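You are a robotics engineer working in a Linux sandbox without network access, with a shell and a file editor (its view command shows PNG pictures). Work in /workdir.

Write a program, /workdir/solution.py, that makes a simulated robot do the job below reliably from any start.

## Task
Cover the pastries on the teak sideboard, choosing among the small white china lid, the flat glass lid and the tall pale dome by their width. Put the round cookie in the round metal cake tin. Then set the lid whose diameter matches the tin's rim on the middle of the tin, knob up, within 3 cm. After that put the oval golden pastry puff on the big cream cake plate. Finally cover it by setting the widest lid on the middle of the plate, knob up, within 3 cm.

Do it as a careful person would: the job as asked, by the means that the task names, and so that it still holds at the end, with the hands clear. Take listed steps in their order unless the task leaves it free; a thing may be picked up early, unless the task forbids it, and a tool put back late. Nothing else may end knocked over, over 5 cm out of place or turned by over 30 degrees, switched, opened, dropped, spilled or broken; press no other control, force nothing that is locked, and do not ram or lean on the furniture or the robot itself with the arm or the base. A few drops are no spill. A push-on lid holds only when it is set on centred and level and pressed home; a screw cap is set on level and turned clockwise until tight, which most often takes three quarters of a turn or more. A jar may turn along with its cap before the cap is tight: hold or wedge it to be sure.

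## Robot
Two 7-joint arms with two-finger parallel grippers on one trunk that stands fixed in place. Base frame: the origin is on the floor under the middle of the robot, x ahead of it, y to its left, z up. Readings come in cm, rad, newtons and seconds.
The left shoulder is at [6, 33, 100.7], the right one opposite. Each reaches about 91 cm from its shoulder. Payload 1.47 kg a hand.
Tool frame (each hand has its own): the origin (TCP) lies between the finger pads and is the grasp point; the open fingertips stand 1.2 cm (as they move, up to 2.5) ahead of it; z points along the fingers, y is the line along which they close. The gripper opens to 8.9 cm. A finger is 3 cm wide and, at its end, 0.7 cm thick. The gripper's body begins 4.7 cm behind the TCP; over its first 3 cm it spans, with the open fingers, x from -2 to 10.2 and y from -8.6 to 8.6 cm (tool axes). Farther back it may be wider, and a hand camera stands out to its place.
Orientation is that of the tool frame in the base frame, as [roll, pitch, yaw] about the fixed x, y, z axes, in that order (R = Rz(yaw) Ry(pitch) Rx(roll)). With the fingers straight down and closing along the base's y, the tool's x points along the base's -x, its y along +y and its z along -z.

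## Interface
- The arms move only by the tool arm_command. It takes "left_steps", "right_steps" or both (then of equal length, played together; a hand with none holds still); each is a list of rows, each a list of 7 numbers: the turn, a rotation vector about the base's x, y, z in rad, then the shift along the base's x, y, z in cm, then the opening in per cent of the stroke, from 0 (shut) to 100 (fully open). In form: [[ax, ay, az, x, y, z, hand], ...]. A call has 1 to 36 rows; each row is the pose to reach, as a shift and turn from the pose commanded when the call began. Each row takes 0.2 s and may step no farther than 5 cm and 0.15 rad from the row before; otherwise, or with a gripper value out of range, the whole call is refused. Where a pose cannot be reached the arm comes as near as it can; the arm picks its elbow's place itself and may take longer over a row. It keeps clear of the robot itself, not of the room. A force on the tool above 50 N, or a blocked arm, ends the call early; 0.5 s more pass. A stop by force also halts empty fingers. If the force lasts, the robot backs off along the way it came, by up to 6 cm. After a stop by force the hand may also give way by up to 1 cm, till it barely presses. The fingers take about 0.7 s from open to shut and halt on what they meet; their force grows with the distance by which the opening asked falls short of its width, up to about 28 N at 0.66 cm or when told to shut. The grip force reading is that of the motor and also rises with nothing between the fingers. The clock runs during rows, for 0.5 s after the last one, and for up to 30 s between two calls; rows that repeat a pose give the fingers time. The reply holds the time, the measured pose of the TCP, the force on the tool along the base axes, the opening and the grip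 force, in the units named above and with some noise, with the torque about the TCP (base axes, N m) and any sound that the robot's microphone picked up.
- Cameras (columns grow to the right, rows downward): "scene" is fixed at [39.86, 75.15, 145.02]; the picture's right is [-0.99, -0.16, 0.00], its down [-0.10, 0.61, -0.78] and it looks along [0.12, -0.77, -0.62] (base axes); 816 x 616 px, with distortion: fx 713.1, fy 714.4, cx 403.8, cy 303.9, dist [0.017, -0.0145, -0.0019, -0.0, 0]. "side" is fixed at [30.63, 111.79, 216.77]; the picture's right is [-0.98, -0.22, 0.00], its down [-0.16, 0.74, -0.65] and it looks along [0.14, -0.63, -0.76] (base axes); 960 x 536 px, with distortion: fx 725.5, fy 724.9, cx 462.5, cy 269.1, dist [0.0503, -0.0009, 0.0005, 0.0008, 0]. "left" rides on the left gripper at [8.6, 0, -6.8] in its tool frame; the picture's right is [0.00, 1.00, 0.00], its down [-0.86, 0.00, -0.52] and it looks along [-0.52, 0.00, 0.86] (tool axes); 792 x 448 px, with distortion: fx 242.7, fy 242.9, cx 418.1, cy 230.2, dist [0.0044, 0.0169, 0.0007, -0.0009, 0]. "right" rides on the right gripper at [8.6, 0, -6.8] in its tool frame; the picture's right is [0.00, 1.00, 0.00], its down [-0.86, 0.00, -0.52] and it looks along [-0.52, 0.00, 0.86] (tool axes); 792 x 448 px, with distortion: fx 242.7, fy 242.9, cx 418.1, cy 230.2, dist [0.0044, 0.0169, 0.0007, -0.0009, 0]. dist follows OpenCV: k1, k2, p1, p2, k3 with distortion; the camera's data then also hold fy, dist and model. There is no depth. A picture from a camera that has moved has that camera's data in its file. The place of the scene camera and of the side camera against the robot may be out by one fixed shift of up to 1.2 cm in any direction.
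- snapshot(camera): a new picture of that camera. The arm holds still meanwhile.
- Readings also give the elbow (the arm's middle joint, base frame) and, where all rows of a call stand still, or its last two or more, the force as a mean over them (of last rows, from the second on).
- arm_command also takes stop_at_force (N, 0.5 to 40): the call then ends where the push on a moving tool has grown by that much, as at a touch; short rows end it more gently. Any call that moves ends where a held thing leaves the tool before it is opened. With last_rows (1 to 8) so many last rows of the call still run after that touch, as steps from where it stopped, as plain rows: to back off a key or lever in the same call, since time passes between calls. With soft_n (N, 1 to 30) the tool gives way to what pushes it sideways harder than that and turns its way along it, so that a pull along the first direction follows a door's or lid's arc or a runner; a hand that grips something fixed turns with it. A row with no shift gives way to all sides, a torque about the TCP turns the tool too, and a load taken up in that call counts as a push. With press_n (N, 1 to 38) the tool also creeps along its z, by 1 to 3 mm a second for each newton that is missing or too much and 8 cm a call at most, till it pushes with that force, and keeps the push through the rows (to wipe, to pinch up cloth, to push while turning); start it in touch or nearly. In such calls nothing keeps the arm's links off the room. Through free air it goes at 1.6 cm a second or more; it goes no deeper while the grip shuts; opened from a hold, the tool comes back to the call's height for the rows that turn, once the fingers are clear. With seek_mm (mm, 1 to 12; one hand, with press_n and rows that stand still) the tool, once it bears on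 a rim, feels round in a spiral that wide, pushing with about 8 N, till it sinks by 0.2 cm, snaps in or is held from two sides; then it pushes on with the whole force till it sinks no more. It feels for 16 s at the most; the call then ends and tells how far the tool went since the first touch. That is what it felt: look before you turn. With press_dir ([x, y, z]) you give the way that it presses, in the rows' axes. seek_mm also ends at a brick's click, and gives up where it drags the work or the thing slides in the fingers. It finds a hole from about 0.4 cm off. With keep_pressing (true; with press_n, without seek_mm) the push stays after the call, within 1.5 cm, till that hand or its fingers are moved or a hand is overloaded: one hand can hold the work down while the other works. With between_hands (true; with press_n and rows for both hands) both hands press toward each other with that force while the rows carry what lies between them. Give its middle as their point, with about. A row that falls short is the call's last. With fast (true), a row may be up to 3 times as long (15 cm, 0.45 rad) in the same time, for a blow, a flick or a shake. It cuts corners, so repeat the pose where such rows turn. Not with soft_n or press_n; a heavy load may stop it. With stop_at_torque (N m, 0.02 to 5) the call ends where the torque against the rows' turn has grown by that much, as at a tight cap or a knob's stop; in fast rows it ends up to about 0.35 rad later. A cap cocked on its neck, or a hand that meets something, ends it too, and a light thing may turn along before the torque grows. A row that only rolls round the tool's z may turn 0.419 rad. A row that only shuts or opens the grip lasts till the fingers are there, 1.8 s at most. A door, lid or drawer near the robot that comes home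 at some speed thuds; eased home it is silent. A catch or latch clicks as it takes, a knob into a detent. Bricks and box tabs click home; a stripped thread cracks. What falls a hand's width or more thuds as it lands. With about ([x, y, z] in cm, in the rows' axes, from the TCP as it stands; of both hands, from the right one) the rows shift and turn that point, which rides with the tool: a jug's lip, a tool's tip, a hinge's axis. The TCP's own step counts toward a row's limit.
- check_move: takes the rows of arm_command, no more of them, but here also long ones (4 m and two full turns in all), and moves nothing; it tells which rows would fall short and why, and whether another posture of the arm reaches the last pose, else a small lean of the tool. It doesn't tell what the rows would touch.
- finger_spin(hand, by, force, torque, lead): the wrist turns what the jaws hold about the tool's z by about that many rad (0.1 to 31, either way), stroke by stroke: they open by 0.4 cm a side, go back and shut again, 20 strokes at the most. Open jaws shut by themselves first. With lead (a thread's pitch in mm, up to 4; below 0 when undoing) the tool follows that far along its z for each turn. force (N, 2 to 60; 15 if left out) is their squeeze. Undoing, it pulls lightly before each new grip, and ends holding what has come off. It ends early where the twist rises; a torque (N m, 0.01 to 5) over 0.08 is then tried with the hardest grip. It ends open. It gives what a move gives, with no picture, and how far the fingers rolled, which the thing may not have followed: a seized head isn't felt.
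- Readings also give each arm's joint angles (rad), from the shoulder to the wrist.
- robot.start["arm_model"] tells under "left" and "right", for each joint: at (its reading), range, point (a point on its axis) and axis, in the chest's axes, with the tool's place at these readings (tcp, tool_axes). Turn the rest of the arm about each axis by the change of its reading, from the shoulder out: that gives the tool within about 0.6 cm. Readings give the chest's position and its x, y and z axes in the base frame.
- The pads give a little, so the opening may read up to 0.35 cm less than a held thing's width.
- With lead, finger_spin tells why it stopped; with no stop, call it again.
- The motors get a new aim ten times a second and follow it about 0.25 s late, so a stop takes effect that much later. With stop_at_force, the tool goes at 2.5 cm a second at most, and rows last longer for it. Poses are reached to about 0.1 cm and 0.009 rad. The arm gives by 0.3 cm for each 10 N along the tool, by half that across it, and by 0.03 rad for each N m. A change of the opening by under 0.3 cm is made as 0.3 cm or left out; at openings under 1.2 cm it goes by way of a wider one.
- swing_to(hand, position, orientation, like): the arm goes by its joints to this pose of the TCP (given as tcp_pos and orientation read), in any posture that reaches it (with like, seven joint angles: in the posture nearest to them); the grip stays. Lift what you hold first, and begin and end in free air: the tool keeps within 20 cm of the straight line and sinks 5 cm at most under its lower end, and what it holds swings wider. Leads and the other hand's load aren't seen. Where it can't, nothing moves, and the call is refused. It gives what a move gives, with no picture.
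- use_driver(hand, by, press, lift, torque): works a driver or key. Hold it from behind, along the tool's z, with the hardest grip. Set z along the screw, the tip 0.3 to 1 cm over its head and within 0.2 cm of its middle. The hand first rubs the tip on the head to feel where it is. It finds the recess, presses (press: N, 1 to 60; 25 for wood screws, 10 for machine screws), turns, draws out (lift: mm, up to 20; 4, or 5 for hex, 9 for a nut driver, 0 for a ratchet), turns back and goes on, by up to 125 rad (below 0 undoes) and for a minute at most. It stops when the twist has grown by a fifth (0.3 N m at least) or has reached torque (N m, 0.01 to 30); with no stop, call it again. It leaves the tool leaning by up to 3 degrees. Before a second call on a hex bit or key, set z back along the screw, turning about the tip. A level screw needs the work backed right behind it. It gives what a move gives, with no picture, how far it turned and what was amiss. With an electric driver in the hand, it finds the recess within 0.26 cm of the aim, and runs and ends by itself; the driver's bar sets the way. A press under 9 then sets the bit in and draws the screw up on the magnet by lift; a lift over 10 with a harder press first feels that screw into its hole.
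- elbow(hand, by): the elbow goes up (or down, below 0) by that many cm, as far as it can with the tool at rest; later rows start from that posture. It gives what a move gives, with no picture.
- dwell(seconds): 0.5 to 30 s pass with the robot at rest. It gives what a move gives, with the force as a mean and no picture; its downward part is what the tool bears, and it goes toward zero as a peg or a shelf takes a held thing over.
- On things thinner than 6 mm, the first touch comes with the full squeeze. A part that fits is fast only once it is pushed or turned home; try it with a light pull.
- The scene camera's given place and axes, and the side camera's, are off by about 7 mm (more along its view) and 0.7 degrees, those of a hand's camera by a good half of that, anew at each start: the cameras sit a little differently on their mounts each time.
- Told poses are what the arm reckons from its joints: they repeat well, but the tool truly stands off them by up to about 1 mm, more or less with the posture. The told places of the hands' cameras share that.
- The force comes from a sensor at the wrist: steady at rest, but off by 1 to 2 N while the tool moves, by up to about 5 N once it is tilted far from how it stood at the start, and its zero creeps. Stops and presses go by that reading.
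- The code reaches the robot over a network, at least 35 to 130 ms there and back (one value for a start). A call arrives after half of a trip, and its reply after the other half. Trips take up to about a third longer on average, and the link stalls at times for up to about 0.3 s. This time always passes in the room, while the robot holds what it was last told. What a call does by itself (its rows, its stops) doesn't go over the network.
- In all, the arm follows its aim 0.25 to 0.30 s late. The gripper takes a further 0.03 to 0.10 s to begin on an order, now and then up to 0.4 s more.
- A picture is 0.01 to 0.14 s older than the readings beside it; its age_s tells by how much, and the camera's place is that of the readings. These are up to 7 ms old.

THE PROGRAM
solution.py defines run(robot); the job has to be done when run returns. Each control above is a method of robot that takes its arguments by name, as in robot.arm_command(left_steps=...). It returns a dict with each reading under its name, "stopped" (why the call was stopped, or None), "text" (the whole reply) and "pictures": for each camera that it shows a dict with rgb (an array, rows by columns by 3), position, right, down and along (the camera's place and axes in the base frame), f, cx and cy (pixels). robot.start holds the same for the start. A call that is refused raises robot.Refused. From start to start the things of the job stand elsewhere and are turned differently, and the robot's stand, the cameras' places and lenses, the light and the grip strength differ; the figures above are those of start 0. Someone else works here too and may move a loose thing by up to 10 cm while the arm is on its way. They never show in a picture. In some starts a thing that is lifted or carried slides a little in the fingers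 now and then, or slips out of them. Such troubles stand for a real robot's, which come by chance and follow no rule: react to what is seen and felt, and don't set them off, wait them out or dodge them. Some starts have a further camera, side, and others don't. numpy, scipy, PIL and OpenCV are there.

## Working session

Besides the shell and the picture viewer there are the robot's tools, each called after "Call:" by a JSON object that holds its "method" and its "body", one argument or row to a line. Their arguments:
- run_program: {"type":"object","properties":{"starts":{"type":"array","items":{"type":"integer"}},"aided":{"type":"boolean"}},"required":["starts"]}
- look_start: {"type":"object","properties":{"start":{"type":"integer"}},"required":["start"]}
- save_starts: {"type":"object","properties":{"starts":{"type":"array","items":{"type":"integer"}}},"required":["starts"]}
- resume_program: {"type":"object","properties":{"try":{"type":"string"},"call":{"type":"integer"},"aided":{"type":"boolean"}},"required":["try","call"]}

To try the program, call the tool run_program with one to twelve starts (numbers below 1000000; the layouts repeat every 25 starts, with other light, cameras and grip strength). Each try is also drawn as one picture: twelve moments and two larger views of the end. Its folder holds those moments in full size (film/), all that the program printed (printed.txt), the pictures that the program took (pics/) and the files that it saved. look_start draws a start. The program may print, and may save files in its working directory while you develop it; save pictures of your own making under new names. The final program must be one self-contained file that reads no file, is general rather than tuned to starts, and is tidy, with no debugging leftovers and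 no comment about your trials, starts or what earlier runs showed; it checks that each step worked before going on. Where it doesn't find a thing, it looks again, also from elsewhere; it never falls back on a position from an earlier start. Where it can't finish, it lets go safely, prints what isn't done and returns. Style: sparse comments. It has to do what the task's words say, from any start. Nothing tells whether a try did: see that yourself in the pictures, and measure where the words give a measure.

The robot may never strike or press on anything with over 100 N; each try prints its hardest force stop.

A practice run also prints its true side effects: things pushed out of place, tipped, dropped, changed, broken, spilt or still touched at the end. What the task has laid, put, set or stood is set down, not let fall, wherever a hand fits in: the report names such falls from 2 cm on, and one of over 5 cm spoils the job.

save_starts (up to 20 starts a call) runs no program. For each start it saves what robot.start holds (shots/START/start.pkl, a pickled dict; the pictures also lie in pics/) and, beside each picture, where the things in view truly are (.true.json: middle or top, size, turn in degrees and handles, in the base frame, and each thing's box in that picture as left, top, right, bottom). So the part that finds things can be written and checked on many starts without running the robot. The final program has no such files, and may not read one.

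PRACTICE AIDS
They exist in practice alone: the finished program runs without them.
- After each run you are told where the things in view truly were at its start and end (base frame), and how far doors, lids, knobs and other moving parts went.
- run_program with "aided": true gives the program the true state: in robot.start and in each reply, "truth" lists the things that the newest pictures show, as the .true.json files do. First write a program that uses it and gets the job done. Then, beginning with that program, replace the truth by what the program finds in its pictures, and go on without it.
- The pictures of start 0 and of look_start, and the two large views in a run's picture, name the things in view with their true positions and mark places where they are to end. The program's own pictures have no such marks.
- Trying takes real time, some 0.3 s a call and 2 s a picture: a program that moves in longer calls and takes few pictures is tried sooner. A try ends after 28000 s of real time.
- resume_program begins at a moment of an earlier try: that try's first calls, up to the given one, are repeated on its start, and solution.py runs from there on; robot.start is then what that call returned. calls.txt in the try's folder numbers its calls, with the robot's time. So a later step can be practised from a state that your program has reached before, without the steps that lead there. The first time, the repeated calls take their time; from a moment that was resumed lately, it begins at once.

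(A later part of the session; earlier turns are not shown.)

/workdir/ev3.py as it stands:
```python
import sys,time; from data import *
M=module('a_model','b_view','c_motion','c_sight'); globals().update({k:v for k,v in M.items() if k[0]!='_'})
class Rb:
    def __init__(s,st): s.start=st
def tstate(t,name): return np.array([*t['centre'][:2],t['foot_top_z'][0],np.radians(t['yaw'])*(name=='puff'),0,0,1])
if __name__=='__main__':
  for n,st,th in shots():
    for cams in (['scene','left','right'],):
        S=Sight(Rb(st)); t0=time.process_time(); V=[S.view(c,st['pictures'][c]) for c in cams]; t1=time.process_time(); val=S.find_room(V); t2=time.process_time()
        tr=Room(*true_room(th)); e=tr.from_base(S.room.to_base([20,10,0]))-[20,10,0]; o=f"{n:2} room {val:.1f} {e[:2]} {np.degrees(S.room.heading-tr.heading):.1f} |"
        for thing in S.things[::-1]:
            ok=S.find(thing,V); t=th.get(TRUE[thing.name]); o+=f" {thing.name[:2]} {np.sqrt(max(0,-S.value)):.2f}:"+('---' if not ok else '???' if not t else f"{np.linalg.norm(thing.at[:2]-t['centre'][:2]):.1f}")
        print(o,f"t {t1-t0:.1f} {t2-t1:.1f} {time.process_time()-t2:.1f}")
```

```bash
cd /workdir; cat src/dev.py src/aided_tail.py src/inject.py; cat tr.sh fq.sh; cat fake.py
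```

```text
# ---- development only ----
import pickle, time, builtins
np.set_printoptions(precision=2, suppress=True, linewidth=200)
ARM_MODEL = {'left': {'at': [0.8676, -0.30264, -0.21555, 1.80868, -0.06336, 1.62909, -2.48378], 'range': [[-3.05433, 3.05433], [-2.02458, 2.05949], [-3.05433, 3.05433], [-0.05236, 3.15905], [-3.05433, 3.05433], [-1.65806, 3.10669], [-3.05433, 3.05433]], 'point': [[6.0, 33.0, 0.0], [6.0, 33.0, 0.0], [0.35, 39.66, 27.97], [4.38, 36.65, 29.5], [31.38, 16.41, 39.21], [31.38, 16.41, 39.21], [37.39, 11.76, 29.5]], 'axis': [[0.0, 0.0, -1.0], [0.7628, 0.6466, 0.0], [0.1927, -0.2273, -0.9546], [0.6132, 0.7874, -0.0637], [-0.7899, 0.6104, -0.058], [0.6115, 0.7913, -0.0005], [0.0005, 0.0003, 1.0]], 'slides': [False, False, False, False, False, False, False], 'tcp': [37.38, 11.76, 14.52], 'tool_axes': [[-1.0, 0.0001, 0.0005], [0.0001, 1.0, -0.0003], [-0.0005, -0.0003, -1.0]]}, 'right': {'at': [0.98489, -0.48014, -0.33982, 2.03331, -0.15446, 1.56486, -2.45987], 'range': [[-3.05433, 3.05433], [-2.02458, 2.05949], [-3.05433, 3.05433], [-0.05236, 3.15905], [-3.05433, 3.05433], [-1.65806, 3.10669], [-3.05433, 3.05433]], 'point': [[6.0, -33.0, 0.0], [6.0, -33.0, 0.0], [-1.48, -44.28, 25.99], [2.4, -41.59, 28.27], [29.78, -20.9, 35.73], [29.78, -20.9, 35.73], [35.68, -16.11, 26.03]], 'axis': [[0.0, 0.0, 1.0], [-0.8332, 0.553, 0.0], [-0.2554, -0.3849, 0.8869], [-0.6221, 0.7677, 0.154], [0.7764, 0.6303, -0.0059], [-0.6303, 0.7764, 0.0002], [-0.0001, 0.0002, -1.0]], 'slides': [False, False, False, False, False, False, False], 'tcp': [35.68, -16.11, 11.05], 'tool_axes': [[-1.0, -0.0002, 0.0001], [-0.0002, 1.0, 0.0002], [-0.0001, 0.0002, -1.0]]}}
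TRUE = {"cookie": "cashew cookie", "puff": "curry puff", "tin": "round cake tin", "plate": "cake plate", "glass lid": "glass pot lid", "dome": "cake dome", "china lid": "china mug lid"}
TRUTH, LOG = {}, []
def print(*a):
    builtins.print(*a, file=open("trace.txt", "a"))
    if str(a[0])[:4] in ("Tryi", "Stop", "DRAW", "SEEK", "DROP"): builtins.print(*a)
class Spy:
    def __init__(self, robot):
        self.robot, self.start, self.Refused, self.n = robot, dict(robot.start), robot.Refused, 0
        if "arm_model" not in self.start:
            self.start.update(arm_model=ARM_MODEL, pictures={})
            for c in ("scene", "left", "right"): self.start["pictures"][c] = self.snapshot(camera=c)["pictures"][c]
        if NO_SIDE: self.start["pictures"] = {c: p for c, p in self.start["pictures"].items() if c != "side"}
        self.note(robot.start)
    def note(self, reply):
        for t in reply.get("truth") or []: TRUTH[t["name"]] = t
        return reply
    def snapshot(self, **k):
        self.n += 1
        return self.note(self.robot.snapshot(**k))
    def arm_command(self, **k):
        self.n += 1
        return self.robot.arm_command(**k)
def wrap_(cls, name):
    def deco(f):
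        old = getattr(cls, name)
        setattr(cls, name, lambda self, *a, **k: f(old, self, *a, **k))
    return deco
@wrap_(Body, "send")
def _(old, self, hand, rows, **g):
    stopped = old(self, hand, rows, **g); r, p = self.reading, self.pose(hand)
    print(f"#{self.robot.n} {r['time']:.1f} {hand[0]} n{len(rows)} {p[:3]} {np.degrees(p[3:]).round()} F{r[hand + '_force']} gap {r[hand + '_finger_gap']} {r[hand + '_finger_force']}N {(stopped or '')[8:110]} {r.get('heard') or ''}")
    return stopped
@wrap_(Sight, "view")
def _(old, self, camera, picture=None):
    start = picture is not None
    picture = picture or self.robot.snapshot(camera=camera)["pictures"][camera]
    LOG.append(dict(cam=camera, n=self.robot.n, start=start, pic={k: v for k, v in picture.items() if k != "rgb"}, held=self.held and self.held.thing.name, truth=dict(TRUTH), errors=dict(self.errors), room=self.room and (*self.room.corner[:2], self.room.heading),
                    known={t.name: (t.at is not None and t.state(), t.lost) for t in self.things}, reading={k: v for k, v in self.reading.items() if k not in ("pictures", "truth", "arm_model")}))
    pickle.dump(LOG, open("views.pkl", "wb"))
    return old(self, camera, picture)
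@wrap_(Sight, "fit")
def _(old, self, thing, views, measure=False):
    t0 = time.process_time(); s, c, b = old(self, thing, views, measure); t = TRUTH.get(TRUE[thing.name])
    print(f"   FIT {thing.name} v{len(views)} #{self.robot.n} {c:.2f} (was {b:.2f}) {s[:3]} yaw {np.degrees(s[3]):.0f} lean {np.degrees(s[4:6]).round()} moved {thing.at is not None and np.linalg.norm(s[:3] - thing.at):.1f}",
          f"err {np.linalg.norm((s[:3] + tipping(s[4:6]) @ [0, 0, t['size'][2] / 2]) - t['centre']):.1f} tilt {t['tilt']}" if t else "", f"cpu {time.process_time() - t0:.1f}")
    return s, c, b
@wrap_(Sight, "seek")
def _(old, self, thing, measure=False):
    print("SEEK", thing.name); return old(self, thing, measure)
@wrap_(Job, "draw_out")
def _(old, self, thing, goal):
    print("DRAW", thing.name, thing.at, goal); return old(self, thing, goal)
@wrap_(Sight, "survey")
def _(old, self):
    old(self); print("ROOM", self.room.corner, np.degrees(self.room.heading).round(1), self.errors, self.trust, [t.width and round(t.width, 1) for t in self.things])
_run = run
def run(robot):
    _run(Spy(robot))
NO_SIDE = False


_plan = Job.plan_grip
def plan_grip(self, hand, thing, goal, path, size):
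    t0 = time.process_time(); g, v = _plan(self, hand, thing, goal, path, size)
    print(f"PLAN {thing.name} {hand} cost {v:.1f} hd {np.degrees(g.heading):.0f} tilt {np.degrees(g.tilt):.0f} roll {np.degrees(g.roll):.0f} swing {np.degrees(g.swing):.0f} short {g.short:.1f} aside {g.aside[:2]} span {g.span:.1f} skew {np.degrees(wrap(2 * (g.heading - thing.yaw)) / 2):.0f} V {(path[1:3, :2] - thing.at[:2]).ravel().round(1)} H {path[4, 2]:.1f} cpu {time.process_time() - t0:.2f}")
    if v > 40:
        keys = np.stack([self.pose(hand), g.hover(), *(g.pose(p) for p in (thing.at, *path[1:4])), *self.setting_poses(g, goal, path[4, 2])])[None]
        arm = self.arms[hand]; skip = between(keys[:, :2], 9, .5).shape[1] - 1; P = between(keys, 9, .5)
        fr, miss = arm.follow(self.joints(hand), P); mid, rad = arm.spheres([f[:, skip:] for f in fr], np.reshape(thing.opening(g.heading), (1, 1))); out = []
        for i, gp in enumerate(self.room.gaps(mid, self.solids(thing))):
            c = (outside(*gp) - rad)[0]; k = np.unravel_index(c.argmin(), c.shape)
            if c.min() < 1.5: out.append(f"s{i}:{c.min():.1f}@{k[0]}/b{k[1]}")
        print("PLAN    binds", *out, "miss", miss[0, skip:].max().round(2), "@", miss[0, skip:].argmax(), "of", P.shape[1] - skip)
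    return g, v
Job.plan_grip = plan_grip

_choose = Job.choose_grip
def choose_grip(self, thing, goal):
    g, v = _choose(self, thing, goal); print(f"CHOSE {thing.name} {g.hand[0]}{v:.0f}" + "!" * bool(g.shaky())); return g, v
Job.choose_grip = choose_grip


# development only: let each thing go once on its way, to practise the recovery
DROP = {}
_send = Body.send
def send(self, hand, rows, **guard):
    grip = self.held
    if not DROP:
        rng = np.random.default_rng(int(abs(self.robot.start["left_tcp_pos"][0]) * 1000) + SALT)
        DROP.update({n: rng.uniform(*r) for n, r in {"cookie": (6, 24), "glass lid": (15, 52), "puff": (15, 68), "dome": (14, 62)}.items()})
    if grip and self.holds(grip) and DROP[grip.thing.name] < 999 and not guard:
        gone = np.cumsum(np.linalg.norm(np.diff(rows[:, 3:], axis=0, prepend=np.zeros((1, 3))), axis=1))
        if gone[-1] > DROP[grip.thing.name]:
            k = int(np.argmax(gone > DROP[grip.thing.name])); DROP[grip.thing.name] = 9999
            rows = np.r_[rows, [rows[-1]] * 3][:k + 3]; op = np.full(len(rows), self.asked[hand] / STROKE * 100); op[k:] = min(100, (self.gap(hand) + 0.9) / STROKE * 100)
            self.reading = self.robot.arm_command(**{hand + "_steps": np.c_[rows, op].tolist()})
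            print("DROP", grip.thing.name, self.held_at(grip)); _send(self, hand, np.zeros((1, 6)))
            return "the held thing left the tool"
        DROP[grip.thing.name] -= gone[-1]
    return _send(self, hand, rows, **guard)
Body.send = send
SALT = 0
#!/bin/bash
# short digest of a trace
for r in "$@"; do echo "== $r"; awk '/^CHOSE/ || /^DROP/ || /^Try/ || /^Stop/ || /^DRAW/ || /^SEEK/ {print substr($0,1,130)} /FIT/ { m=0; for(i=1;i<=NF;i++){ if($i=="moved") m=$(i+1); } c=0; for(i=1;i<=NF;i++) if($i=="(was") c=$(i-1); if (m>1.5 && c>0.33 && $0 !~ /#0 /) print substr($0,1,150) } /^#/ { if (($0 ~ /gap/) && ($0 ~ / n1 /) ) { g=$0; sub(/.*gap /,"",g); split(g,a," "); f=a[2]+0; if (f>1.5) print $1, "close", a[1], a[2] } if ($0 ~ /left the|blocked|fell|above 50|exceed/) print substr($0,1,170) }' runs/$r/trace.txt; done
#!/bin/bash
export OMP_NUM_THREADS=1 OPENBLAS_NUM_THREADS=1
cd /workdir; python fake.py -q "$@" $(seq 0 12) > /tmp/f1.txt 2>&1 & python fake.py -q "$@" $(seq 13 24) > /tmp/f2.txt 2>&1; wait; cat /tmp/f1.txt /tmp/f2.txt | paste - - | sed 's/  */ /g; s/\t//; s/glass lid/gl/g; s/cookie/ck/g; s/[(),'"'"']/ /g; s/  */ /g'
"""Kinematic stand-in for the simulator: fake.py [-m SEED] [-q] starts..."""
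import sys,time,copy,os,io,contextlib,re,numpy as np
from lib_dev import load
from data import module,true_room,TRUE,base
from scipy.spatial.transform import Rotation as Rot
K={}; exec(open('/workdir/parts/kin0.py').read(),K)
class Fake:
    class Refused(Exception): pass
    def __init__(s,n,M):
        s.M=M; st,th=load(n); s.start=dict(st); s.room=M['Room'](*true_room(th)); s.true={}
        S=dict(zip(TRUE,[None,None,(59,0),(63,25),(79,1),(72.7,-19),(52,42)]))
        for t in M['known_things']():
            if S[t.name]: t.at=s.room.to_base([S[t.name][0]-45.5,S[t.name][1]+30.7,83])
            else: t.at=np.r_[th[TRUE[t.name]]['centre'][:2],83]; t.yaw=np.radians(th[TRUE[t.name]]['yaw'])
            s.true[t.name]=t
        s.k={h:K['Kin'](st,h) for h in('left','right')}; s.q={h:np.array(st[h+'_joint angles']) for h in s.k}; s.g={h:8.88 for h in s.k}; s.held={h:None for h in s.k}; s.t=0
        s.arms={h:M['Arm'](st,h) for h in s.k}; s.worst={}; s.job=None
    def low(s,k,v,*tag):
        if v<s.worst.get(k,(99,))[0]: s.worst[k]=(round(float(v),1),*tag)
    def read(s,stop=None):
        r={'time':s.t,'stopped':stop}
        for h in s.k:
            p,R,_,_=s.k[h].fk(s.q[h]); r[h+'_tcp_pos']=p[0].tolist(); r[h+'_orientation']=Rot.from_matrix(R[0]).as_euler('xyz').tolist(); r[h+'_joint angles']=s.q[h].tolist(); r[h+'_finger_gap']=round(s.g[h],2); r[h+'_finger_force']=8*bool(s.held[h])
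        return r
    def arm_command(s,left_steps=None,right_steps=None,stop_at_force=None,press_n=None,press_dir=None):
        h='left' if left_steps else 'right'; rows=np.array(left_steps or right_steps); k=s.k[h]; p0,R0=[a[0] for a in k.fk(s.q[h])[:2]]; M=s.M; stop=None
        assert len(rows)<=36; prev=np.zeros(7); j=s.job
        for row in rows:
            assert np.linalg.norm(row[3:6]-prev[3:6])<=5 and (Rot.from_rotvec(row[:3])*Rot.from_rotvec(prev[:3]).inv()).magnitude()<=.15,(row,prev)
            if press_n: s.drag.at=s.drag.at+(row-prev)[3:6]*[1,1,0]
            s.t+=max(.2,np.linalg.norm(row[3:6]-prev[3:6])/2.5 if stop_at_force else 0); prev=row
            s.q[h]=k.ik(p0+row[3:6],Rot.from_rotvec(row[:3]).as_matrix()@R0,s.q[h],6)[0][0]; p,R=[a[0] for a in k.fk(s.q[h])[:2]]
            g=row[6]/100*8.88; tip=p+R[:,2]*M['fingertip'](s.g[h]); hd=np.arctan2(R[1,0],R[0,0])
            if s.held[h] and g>s.g[h]+.01: s.held[h]=None
            if not s.held[h]:
                if g<s.g[h]-.2:
                    for t in s.true.values():
                        if t.pinch and np.linalg.norm(t.at+[0,0,t.pinch[2]]-p)<3 and g<t.span(hd): s.held[h]=(t,R.T@(t.at+[0,0,t.pinch[2]]-p),t.yaw-hd); g=t.span(hd)
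                s.g[h]=g
            else:
                t,o,y=s.held[h]; t.at=p+R@o-[0,0,t.pinch[2]]; t.yaw=hd+y; s.low('brink',s.room.from_base(t.at)[0],t.name)
                if stop_at_force and t.at[2]<{'cookie':83.3,'glass lid':89}.get(t.name,84.1): stop='touch'
            if stop_at_force and tip[2]-1.5*abs(R[2,0])<83: stop='touch'
            if stop_at_force and s.g[h]<.1:
                for t in s.true.values():
                    if np.linalg.norm((t.at-tip)[:2])<t.radius+1 and tip[2]-1.5*abs(R[2,0])<t.at[2]+t.height: stop='touch'; s.drag=t
            mid,rad=s.arms[h].spheres(s.arms[h].forward(s.q[h][None]),s.g[h]); cl=[(M['outside'](*gp)-rad).min() for gp in s.room.gaps(mid,s.room.furniture)]
            s.low('furn',min(cl),int(np.argmin(cl)))
            for t in s.true.values():
                if t is not s.true.get(getattr(s,'target',None)): s.low('thing',min((M['outside'](*gp)-rad).min() for gp in s.room.gaps(mid,np.array(t.solids()))),t.name)
            o=M['other'](h); m2,r2=s.arms[o].spheres(s.arms[o].forward(s.q[o][None]),s.g[o]); s.low('arm',(np.linalg.norm(mid[0][:,None]-m2[0],axis=2)-rad[:,None]-r2).min())
            if stop: break
        s.t+=.6; return s.read(stop)
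    def shove(s,name,rng):
        t=s.true[name]
        for _ in range(200):
            a=rng.uniform(0,7); d=rng.uniform(5,10)*np.array([np.cos(a),np.sin(a),0]); ok=True
            for f in np.linspace(.2,1,5):
                q=t.at+f*d; u,v,_=s.room.from_base(q)
                ok&=1.5+t.radius*.7<u<(46 if t.height<3 else 38.5)-t.radius and v>t.radius and all(np.linalg.norm((q-o.at)[:2])>t.radius+o.radius+.3 for o in s.true.values() if o is not t)
            if ok: t.at=t.at+d; t.yaw+=rng.uniform(-.3,.3); return f"shove {name} to {s.room.from_base(t.at)[:2].round(1)}"
if __name__=='__main__':
    A=sys.argv[1:]; seed=int(A.pop(A.index('-m')+1)) if '-m' in A else None
    for n in [int(a) for a in A if a[0]!='-']:
        M=module('a_model','b_view','c_motion','c_sight','d_job'); M['time']=time; exec(open('/workdir/src/aided_tail.py').read(),M); r=Fake(n,M); J=M['Job']; rng=np.random.default_rng([n,seed or 0]); shoved=set()
        J.view=lambda *a:None; J.fit=lambda self,t,*a:(r.true[t.name].state(),1,1 if t.at is not None and np.linalg.norm(t.at-r.true[t.name].at)<.5 else 0)
        J.find_room=lambda self,v:setattr(self,'room',r.room); J.align_with_things=lambda *a:None
        ap=J.approach
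        def approach(self,g):
            if seed is not None and g.thing.name not in shoved: shoved.add(g.thing.name); print('PLAN',r.shove(g.thing.name,rng))
            return ap(self,g)
        J.approach=approach; br=J.try_once
        def once(self,t,*a): r.target=t.name; return br(self,t,*a)
        J.try_once=once; do=J.draw_out
        def draw(self,t,g): print('PLAN DRAW'); return do(self,t,g)
        cl=J.clearing
        def clearing(self,t): g=cl(self,t); print(f'PLAN CLEAR {t.name} {np.linalg.norm(g-t.at):.0f}'); return g
        J.clearing=clearing
        J.draw_out=draw
        j=J(r); r.job=j; t0=time.process_time(); o=io.StringIO()
        try:
            with contextlib.redirect_stdout(o): j.do()
        except M["Stuck"] as e: o.write(f'STUCK {e}\n')
        L=[re.sub(r' cpu .*|aside \[.*?\] |PLAN ','',l) for l in o.getvalue().splitlines()]
        print(f'== {n} t={r.t:.0f} cpu={time.process_time()-t0:.0f}',*(f"{k}{v}" for k,v in r.worst.items()))
        if '-q' in A:
            print('     ',*(l.replace('CHOSE ','')+' |' for l in L if l[:4] in('CHOS','DRAW','STUC','Tryi','CLEA')))
        else: print('\n'.join(L))
```

```bash
cd /workdir; cat replay.py; cat data.py | head -50; cat mont.py; grep -n "DROP dome" -A45 runs/018_start13/trace.txt | cut -c1-190
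```

```text
from ev3 import *; import types
st0=load(0)[0]
def groups(L,n0):
    g=[]
    for i,l in enumerate(L[n0:],n0):
        if g and (l['reading']['time']!=L[g[0]]['reading']['time'] or l['cam'] in [L[k]['cam'] for k in g]): yield g; g=[]
        g.append(i)
    if g: yield g
def run(d,L,n0,out):
    S=Sight(Rb(dict(st0,pictures={l['cam']:picture(l) for l in L[:n0]}))); S.reading=L[0]['reading']; S.cameras=['scene']+(['side'] if SIDE and 'side' in S.cameras else [])
    V={l['cam']:S.view(l['cam'],picture(l)) for l in L[:n0] if l['cam'] in S.cameras+list(HANDS)}; S.find_room(V.values())
    for t in S.things[::-1]: S.find(t,list(V.values()))
    G=list(groups(L,n0)); l=L[n0]; S.reading=l['reading']; S.hand=l['cam']; ov=S.view(S.hand,picture(l)); o=d[-11:]+' survey'
    def err(t,tr): return np.linalg.norm(t.at[:2]-tr['centre'][:2]),t.at[2]-tr['foot_top_z'][0]
    for t in S.things[::-1]:
        ok=S.find(t,[ov],True); tr=l['truth'].get(TRUE[t.name]); o+=f" {t.name[:2]} {np.sqrt(max(0,-S.value)):.2f}:"+(f"{err(t,tr)[0]:.1f}/w{t.width:.1f}" if ok and tr else '--')
    for c in S.cameras: S.align_with_things(c,V[c])
    S.find_room([ov,*V.values()]); tr=Room(*true_room(l['truth'])); print(o,'room',(tr.from_base(S.room.to_base([20,10,0]))-[20,10,0])[:2].round(1),np.degrees(S.room.heading-tr.heading).round(1))
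    by={t.name:t for t in S.things}; was=None; tcp={h:S.reading[h+'_tcp_pos'] for h in HANDS}
    for g in G[1:]:
        l=L[g[-1]]; S.reading=l['reading']; S.hand=max(HANDS,key=lambda h:np.linalg.norm(np.subtract(l['reading'][h+'_tcp_pos'],HOMES[h]))); truth=l['truth']
        S.held=l['held'] and types.SimpleNamespace(thing=by[l['held']])
        for n in {l['held'],was}-{None}: s=tstate(truth[TRUE[n]],n); by[n].at=s[:3]+np.r_[np.random.normal(0,.4,2),0]*(n!=l['held'])
        if was and not l['held']: by[was].fallen=truth[TRUE[was]].get('tilt',0)>3 or FALL
        was=l['held']; views=[S.view(L[k]['cam'],picture(L[k])) for k in g if L[k]['cam'] in S.cameras+[S.hand]]
        if not views: continue
        for n in l['things']:
            t=by[n]; tr=truth.get(TRUE[n]); 
            if not tr or t.at is None: continue
            if len(l['things'])==7 and n in('cookie','puff'): continue
            if FALSE and tr['centre'][2]<200 and (len(l['things'])<=2):
                import copy; ghost=copy.copy(t); ghost.at=tstate(tr,n)[:3]; ghost.floor=None; ghost.radius=0; ghost.yaw=tstate(tr,n)[3]; probe=copy.copy(t); probe.at=None; probe.lost=True; probe.fallen=False; keep=S.things; S.things=[x for x in keep if x is not t]+[ghost]
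                S.find(probe,views); S.things=keep
                if -S.value>.2**2: print('FALSE',d[-11:],g[0],n,len(views),l['held'],np.sqrt(-S.value).round(2),probe.at if probe.at is None else S.room.from_base(probe.at))
            e0=err(t,tr); old=t.at; t0=time.process_time(); ok=S.find(t,views); e=err(t,tr); covered=n=='tin' and np.linalg.norm(by['glass lid'].at-t.at)<8 or n=='plate' and np.linalg.norm(by['dome'].at-t.at)<6
            if t.knob and (any(t.lean) or tr['tilt']>2): print('FALLEN',d[-11:],g[0],n,len(views),ok,np.sqrt(max(0,-S.value)).round(2),'mid',t.at+tipping(t.lean)@[0,0,t.knob[1]/2],'lean',np.degrees(t.lean),'true',tr['centre'],tr['tilt'])
            t.fallen=False
            kind='held' if l['held'] else ('near' if len(l['things'])>1 else 'want') if len(views)==1 and L[g[0]]['cam'] in HANDS and len(g)==1 else 'after'
            out.append((d[-11:],g[0],n,kind+'+'*bool(covered),ok,np.sqrt(max(0,-S.value)),e0[0],*e,tr.get('tilt',0),time.process_time()-t0,np.degrees(wrap(2*(t.yaw-np.radians(tr['yaw'])))/2)*(n=='puff')))
            if e[0]>1.2 and (t.floor or tr.get('tilt',0)<5): t.at=tstate(tr,n)[:3]
SIDE='-s' in sys.argv; FALSE='-f' in sys.argv; FALL='-a' in sys.argv
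if __name__=='__main__':
    out=[]
    for d,L,n0 in logs(sys.argv[1]): run(d,L,n0,out)
    for key in sorted({r[2:4] for r in out}):
        A=np.array([r[4:] for r in out if r[2:4]==key and r[9]<5],float)
        if not len(A): continue
        ok=A[:,0]>0; print(f"{key[0]:10}{key[1]:7} n{len(A):3} seen {ok.sum():3}",*(('score',np.percentile(A[ok,1],[0,10,50]),'err',np.percentile(A[ok,3],[50,90,100]),'yaw',np.abs(A[ok,7]).max().round()) if ok.any() else ()),'t',A[:,6].max().round(1))
    for r in out:
        if r[7]<999 and r[9]<5 and (r[7]>.8 or abs(r[8])>.6 or r[3]=='want' and r[5]<.5): print(r[:5],np.array(r[5:10]))
import glob,pickle,os,numpy as np,cv2
from lib_dev import load
from scipy.spatial.transform import Rotation
TRUE={"cookie":"cashew cookie","puff":"curry puff","tin":"round cake tin","plate":"cake plate","glass lid":"glass pot lid","dome":"cake dome","china lid":"china mug lid"}
def module(*parts):
    M={'__name__':'sol'}; exec(compile(''.join(open(f'/workdir/src/{p}.py').read() for p in parts),'sol','exec'),M); return M
def true_room(th):
    p=th['cake plate']; a=np.radians(p['yaw']+90); return (*(np.array(p['centre'])+Rotation.from_euler('z',a).apply([45.5-63,-30.7-25,0]))[:2],a)
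def base(t): return np.array([*t['centre'][:2],t['centre'][2]-t['size'][2]/2])
def shots():
    for d in sorted(glob.glob('/workdir/shots/*'),key=lambda d:int(os.path.basename(d)) if os.path.basename(d).isdigit() else -1):
        if os.path.exists(d+'/start.pkl'): n=int(os.path.basename(d)); yield n,*load(n)
def logs(pattern):
    for d in sorted(glob.glob('/workdir/runs/'+pattern)):
        if not os.path.exists(d+'/log.pkl'): continue
        L=pickle.load(open(d+'/log.pkl','rb')); F=sorted(glob.glob(d+'/pics/*.png')); n0=sum(os.path.basename(f).startswith('000') for f in F)
        F=[f"{d}/pics/000_{l['cam']}.png" for l in L[:n0]]+F[n0:]
        for l,f in zip(L,F): assert l['cam'] in f; l['file']=f
        yield d,L,n0
def picture(l): return dict(l['pic'],rgb=cv2.imread(l['file'])[:,:,::-1].copy())
import sys,cv2,numpy as np
out=sys.argv[1]; cols=int(sys.argv[2]); sc=float(sys.argv[3]); fs=sys.argv[4:]
ims=[cv2.imread(f) for f in fs]; 
ims=[cv2.resize(i,None,fx=sc,fy=sc,interpolation=cv2.INTER_AREA) for i in ims]
H=max(i.shape[0] for i in ims); W=max(i.shape[1] for i in ims)
rows=(len(ims)+cols-1)//cols; o=np.zeros((rows*H,cols*W,3),np.uint8)
for k,(i,f) in enumerate(zip(ims,fs)):
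    cv2.putText(i,'/'.join(f.split('/')[-3::2]),(3,12),0,.4,(0,255,0),1); o[k//cols*H:k//cols*H+i.shape[0],k%cols*W:k%cols*W+i.shape[1]]=i
cv2.imwrite(out,o)
202:DROP dome [58.27 19.82 94.8 ]
203-#173 228.1 r n1 [ 57.57  19.91 108.62] [-0. 42. -7.] F[-0.3, -0.2, -0.5] gap 0.0 22.6N  
204-Trying again: the dome slipped out
205-#174 229.3 r n1 [ 57.57  19.91 108.61] [-0. 42. -7.] F[-0.4, 0.0, -0.5] gap 4.35 0.0N  
206-#175 231.2 r n3 [ 54.12  20.17 117.14] [ 0. 42. -7.] F[-0.3, 0.2, -0.3] gap 4.35 0.0N  
207-   FIT dome v3 #178 1.02 (was 0.30) [57.09 17.52 84.5 ] yaw 0 lean [-2.  1.] moved 10.6 err 0.3 tilt 3 cpu 1.4
208-PLAN dome right cost 0.8 hd -11 tilt 36 roll 0 swing 1 short 0.1 aside [-0.14  0.21] span 2.4 skew -11 V [0. 0. 0. 0.] H 88.4 cpu 0.32
209-CHOSE dome r1
210-#179 236.0 r n9 [ 53.24  19.36 107.46] [-3. 36. -9.] F[-0.2, 0.0, -0.4] gap 4.76 0.1N  
211-   FIT dome v1 #180 0.79 (was 0.59) [57.11 17.47 84.43] yaw 0 lean [-2.  2.] moved 0.1 err 0.2 tilt 3 cpu 0.1
212-   FIT china lid v1 #180 0.39 (was 0.35) [47.02 37.27 83.  ] yaw 0 lean [0. 0.] moved 0.1 err 0.3 tilt 0 cpu 0.2
213-   FIT glass lid v1 #180 0.64 (was 0.62) [54.24 -4.96 89.  ] yaw 0 lean [0. 0.] moved 0.1 err 0.3 tilt 0 cpu 0.0
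214-#181 239.9 r n3 [ 55.63  18.37 100.85] [-3. 35. -9.] F[-0.1, -0.2, -0.3] gap 4.76 0.1N  
215-   FIT dome v1 #182 0.76 (was 0.50) [57.26 17.16 84.33] yaw 0 lean [-3.  0.] moved 0.4 err 0.1 tilt 3 cpu 0.1
216-#183 242.2 r n7 [56.73 17.94 98.17] [-4. 36. -8.] F[0.0, -0.3, -0.3] gap 4.76 0.1N  
217-   FIT dome v1 #184 0.67 (was 0.41) [57.35 17.37 84.29] yaw 0 lean [-2. -1.] moved 0.2 err 0.0 tilt 3 cpu 0.1
218-#185 243.7 r n1 [56.69 17.99 98.19] [-4. 36. -8.] F[-0.2, 0.9, -0.1] gap 2.55 28.3N  
219-#186 245.0 r n3 [56.42 17.81 99.1 ] [-3. 37. -9.] F[-0.2, -0.1, -2.1] gap 2.55 27.4N  
220-#187 246.4 r n4 [ 56.34  17.8  102.33] [-2. 37. -9.] F[-0.3, 0.0, -2.0] gap 2.55 28.5N  
221-   FIT plate v3 #190 0.72 (was 0.71) [58.08 19.87 83.  ] yaw 0 lean [0. 0.] moved 0.1 err 0.2 tilt 0 cpu 0.3
222-#191 248.9 r n1 [ 57.39  19.86 102.19] [  0.  36. -10.] F[-0.2, 0.1, -2.2] gap 2.55 28.3N  
223-   FIT plate v3 #194 0.73 (was 0.73) [58.16 19.85 83.  ] yaw 0 lean [0. 0.] moved 0.0 err 0.2 tilt 0 cpu 0.3
224-#195 251.4 r n5 [57.4  19.91 99.83] [ -0.  36. -10.] F[-0.3, -0.1, -1.8] gap 2.55 27.7N  
225-#196 253.9 r n10 [57.37 19.95 97.89] [  0.  36. -10.] F[-0.1, 0.4, -0.3] gap 2.55 28.5N in row 10 (right hand): the force on the tool changed by as much as was asked; the commanded pose 
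226-#197 255.2 r n1 [57.37 19.95 97.89] [  0.  36. -10.] F[-0.2, 0.1, -0.3] gap 4.52 0.0N  
227-#198 257.2 r n3 [ 54.45  20.39 106.87] [  0.  36. -10.] F[-0.3, 0.1, -0.4] gap 4.52 0.0N  
228-   FIT dome v3 #201 1.06 (was 1.04) [58.12 19.87 84.1 ] yaw 0 lean [0. 0.] moved 0.1 err 0.2 tilt 0 cpu 0.9
229-#202 261.4 r n8 [ 53.33  -0.01 112.14] [ 0. 16. -3.] F[-0.2, -0.2, -0.2] gap 4.52 0.0N  
230-   FIT glass lid v3 #205 0.99 (was 0.98) [54.12 -4.96 89.  ] yaw 0 lean [0. 0.] moved 0.1 err 0.2 tilt 0 cpu 0.1
231-   FIT dome v3 #205 1.03 (was 0.99) [58.2  20.05 84.1 ] yaw 0 lean [0. 0.] moved 0.2 err 0.4 tilt 0 cpu 0.1
```

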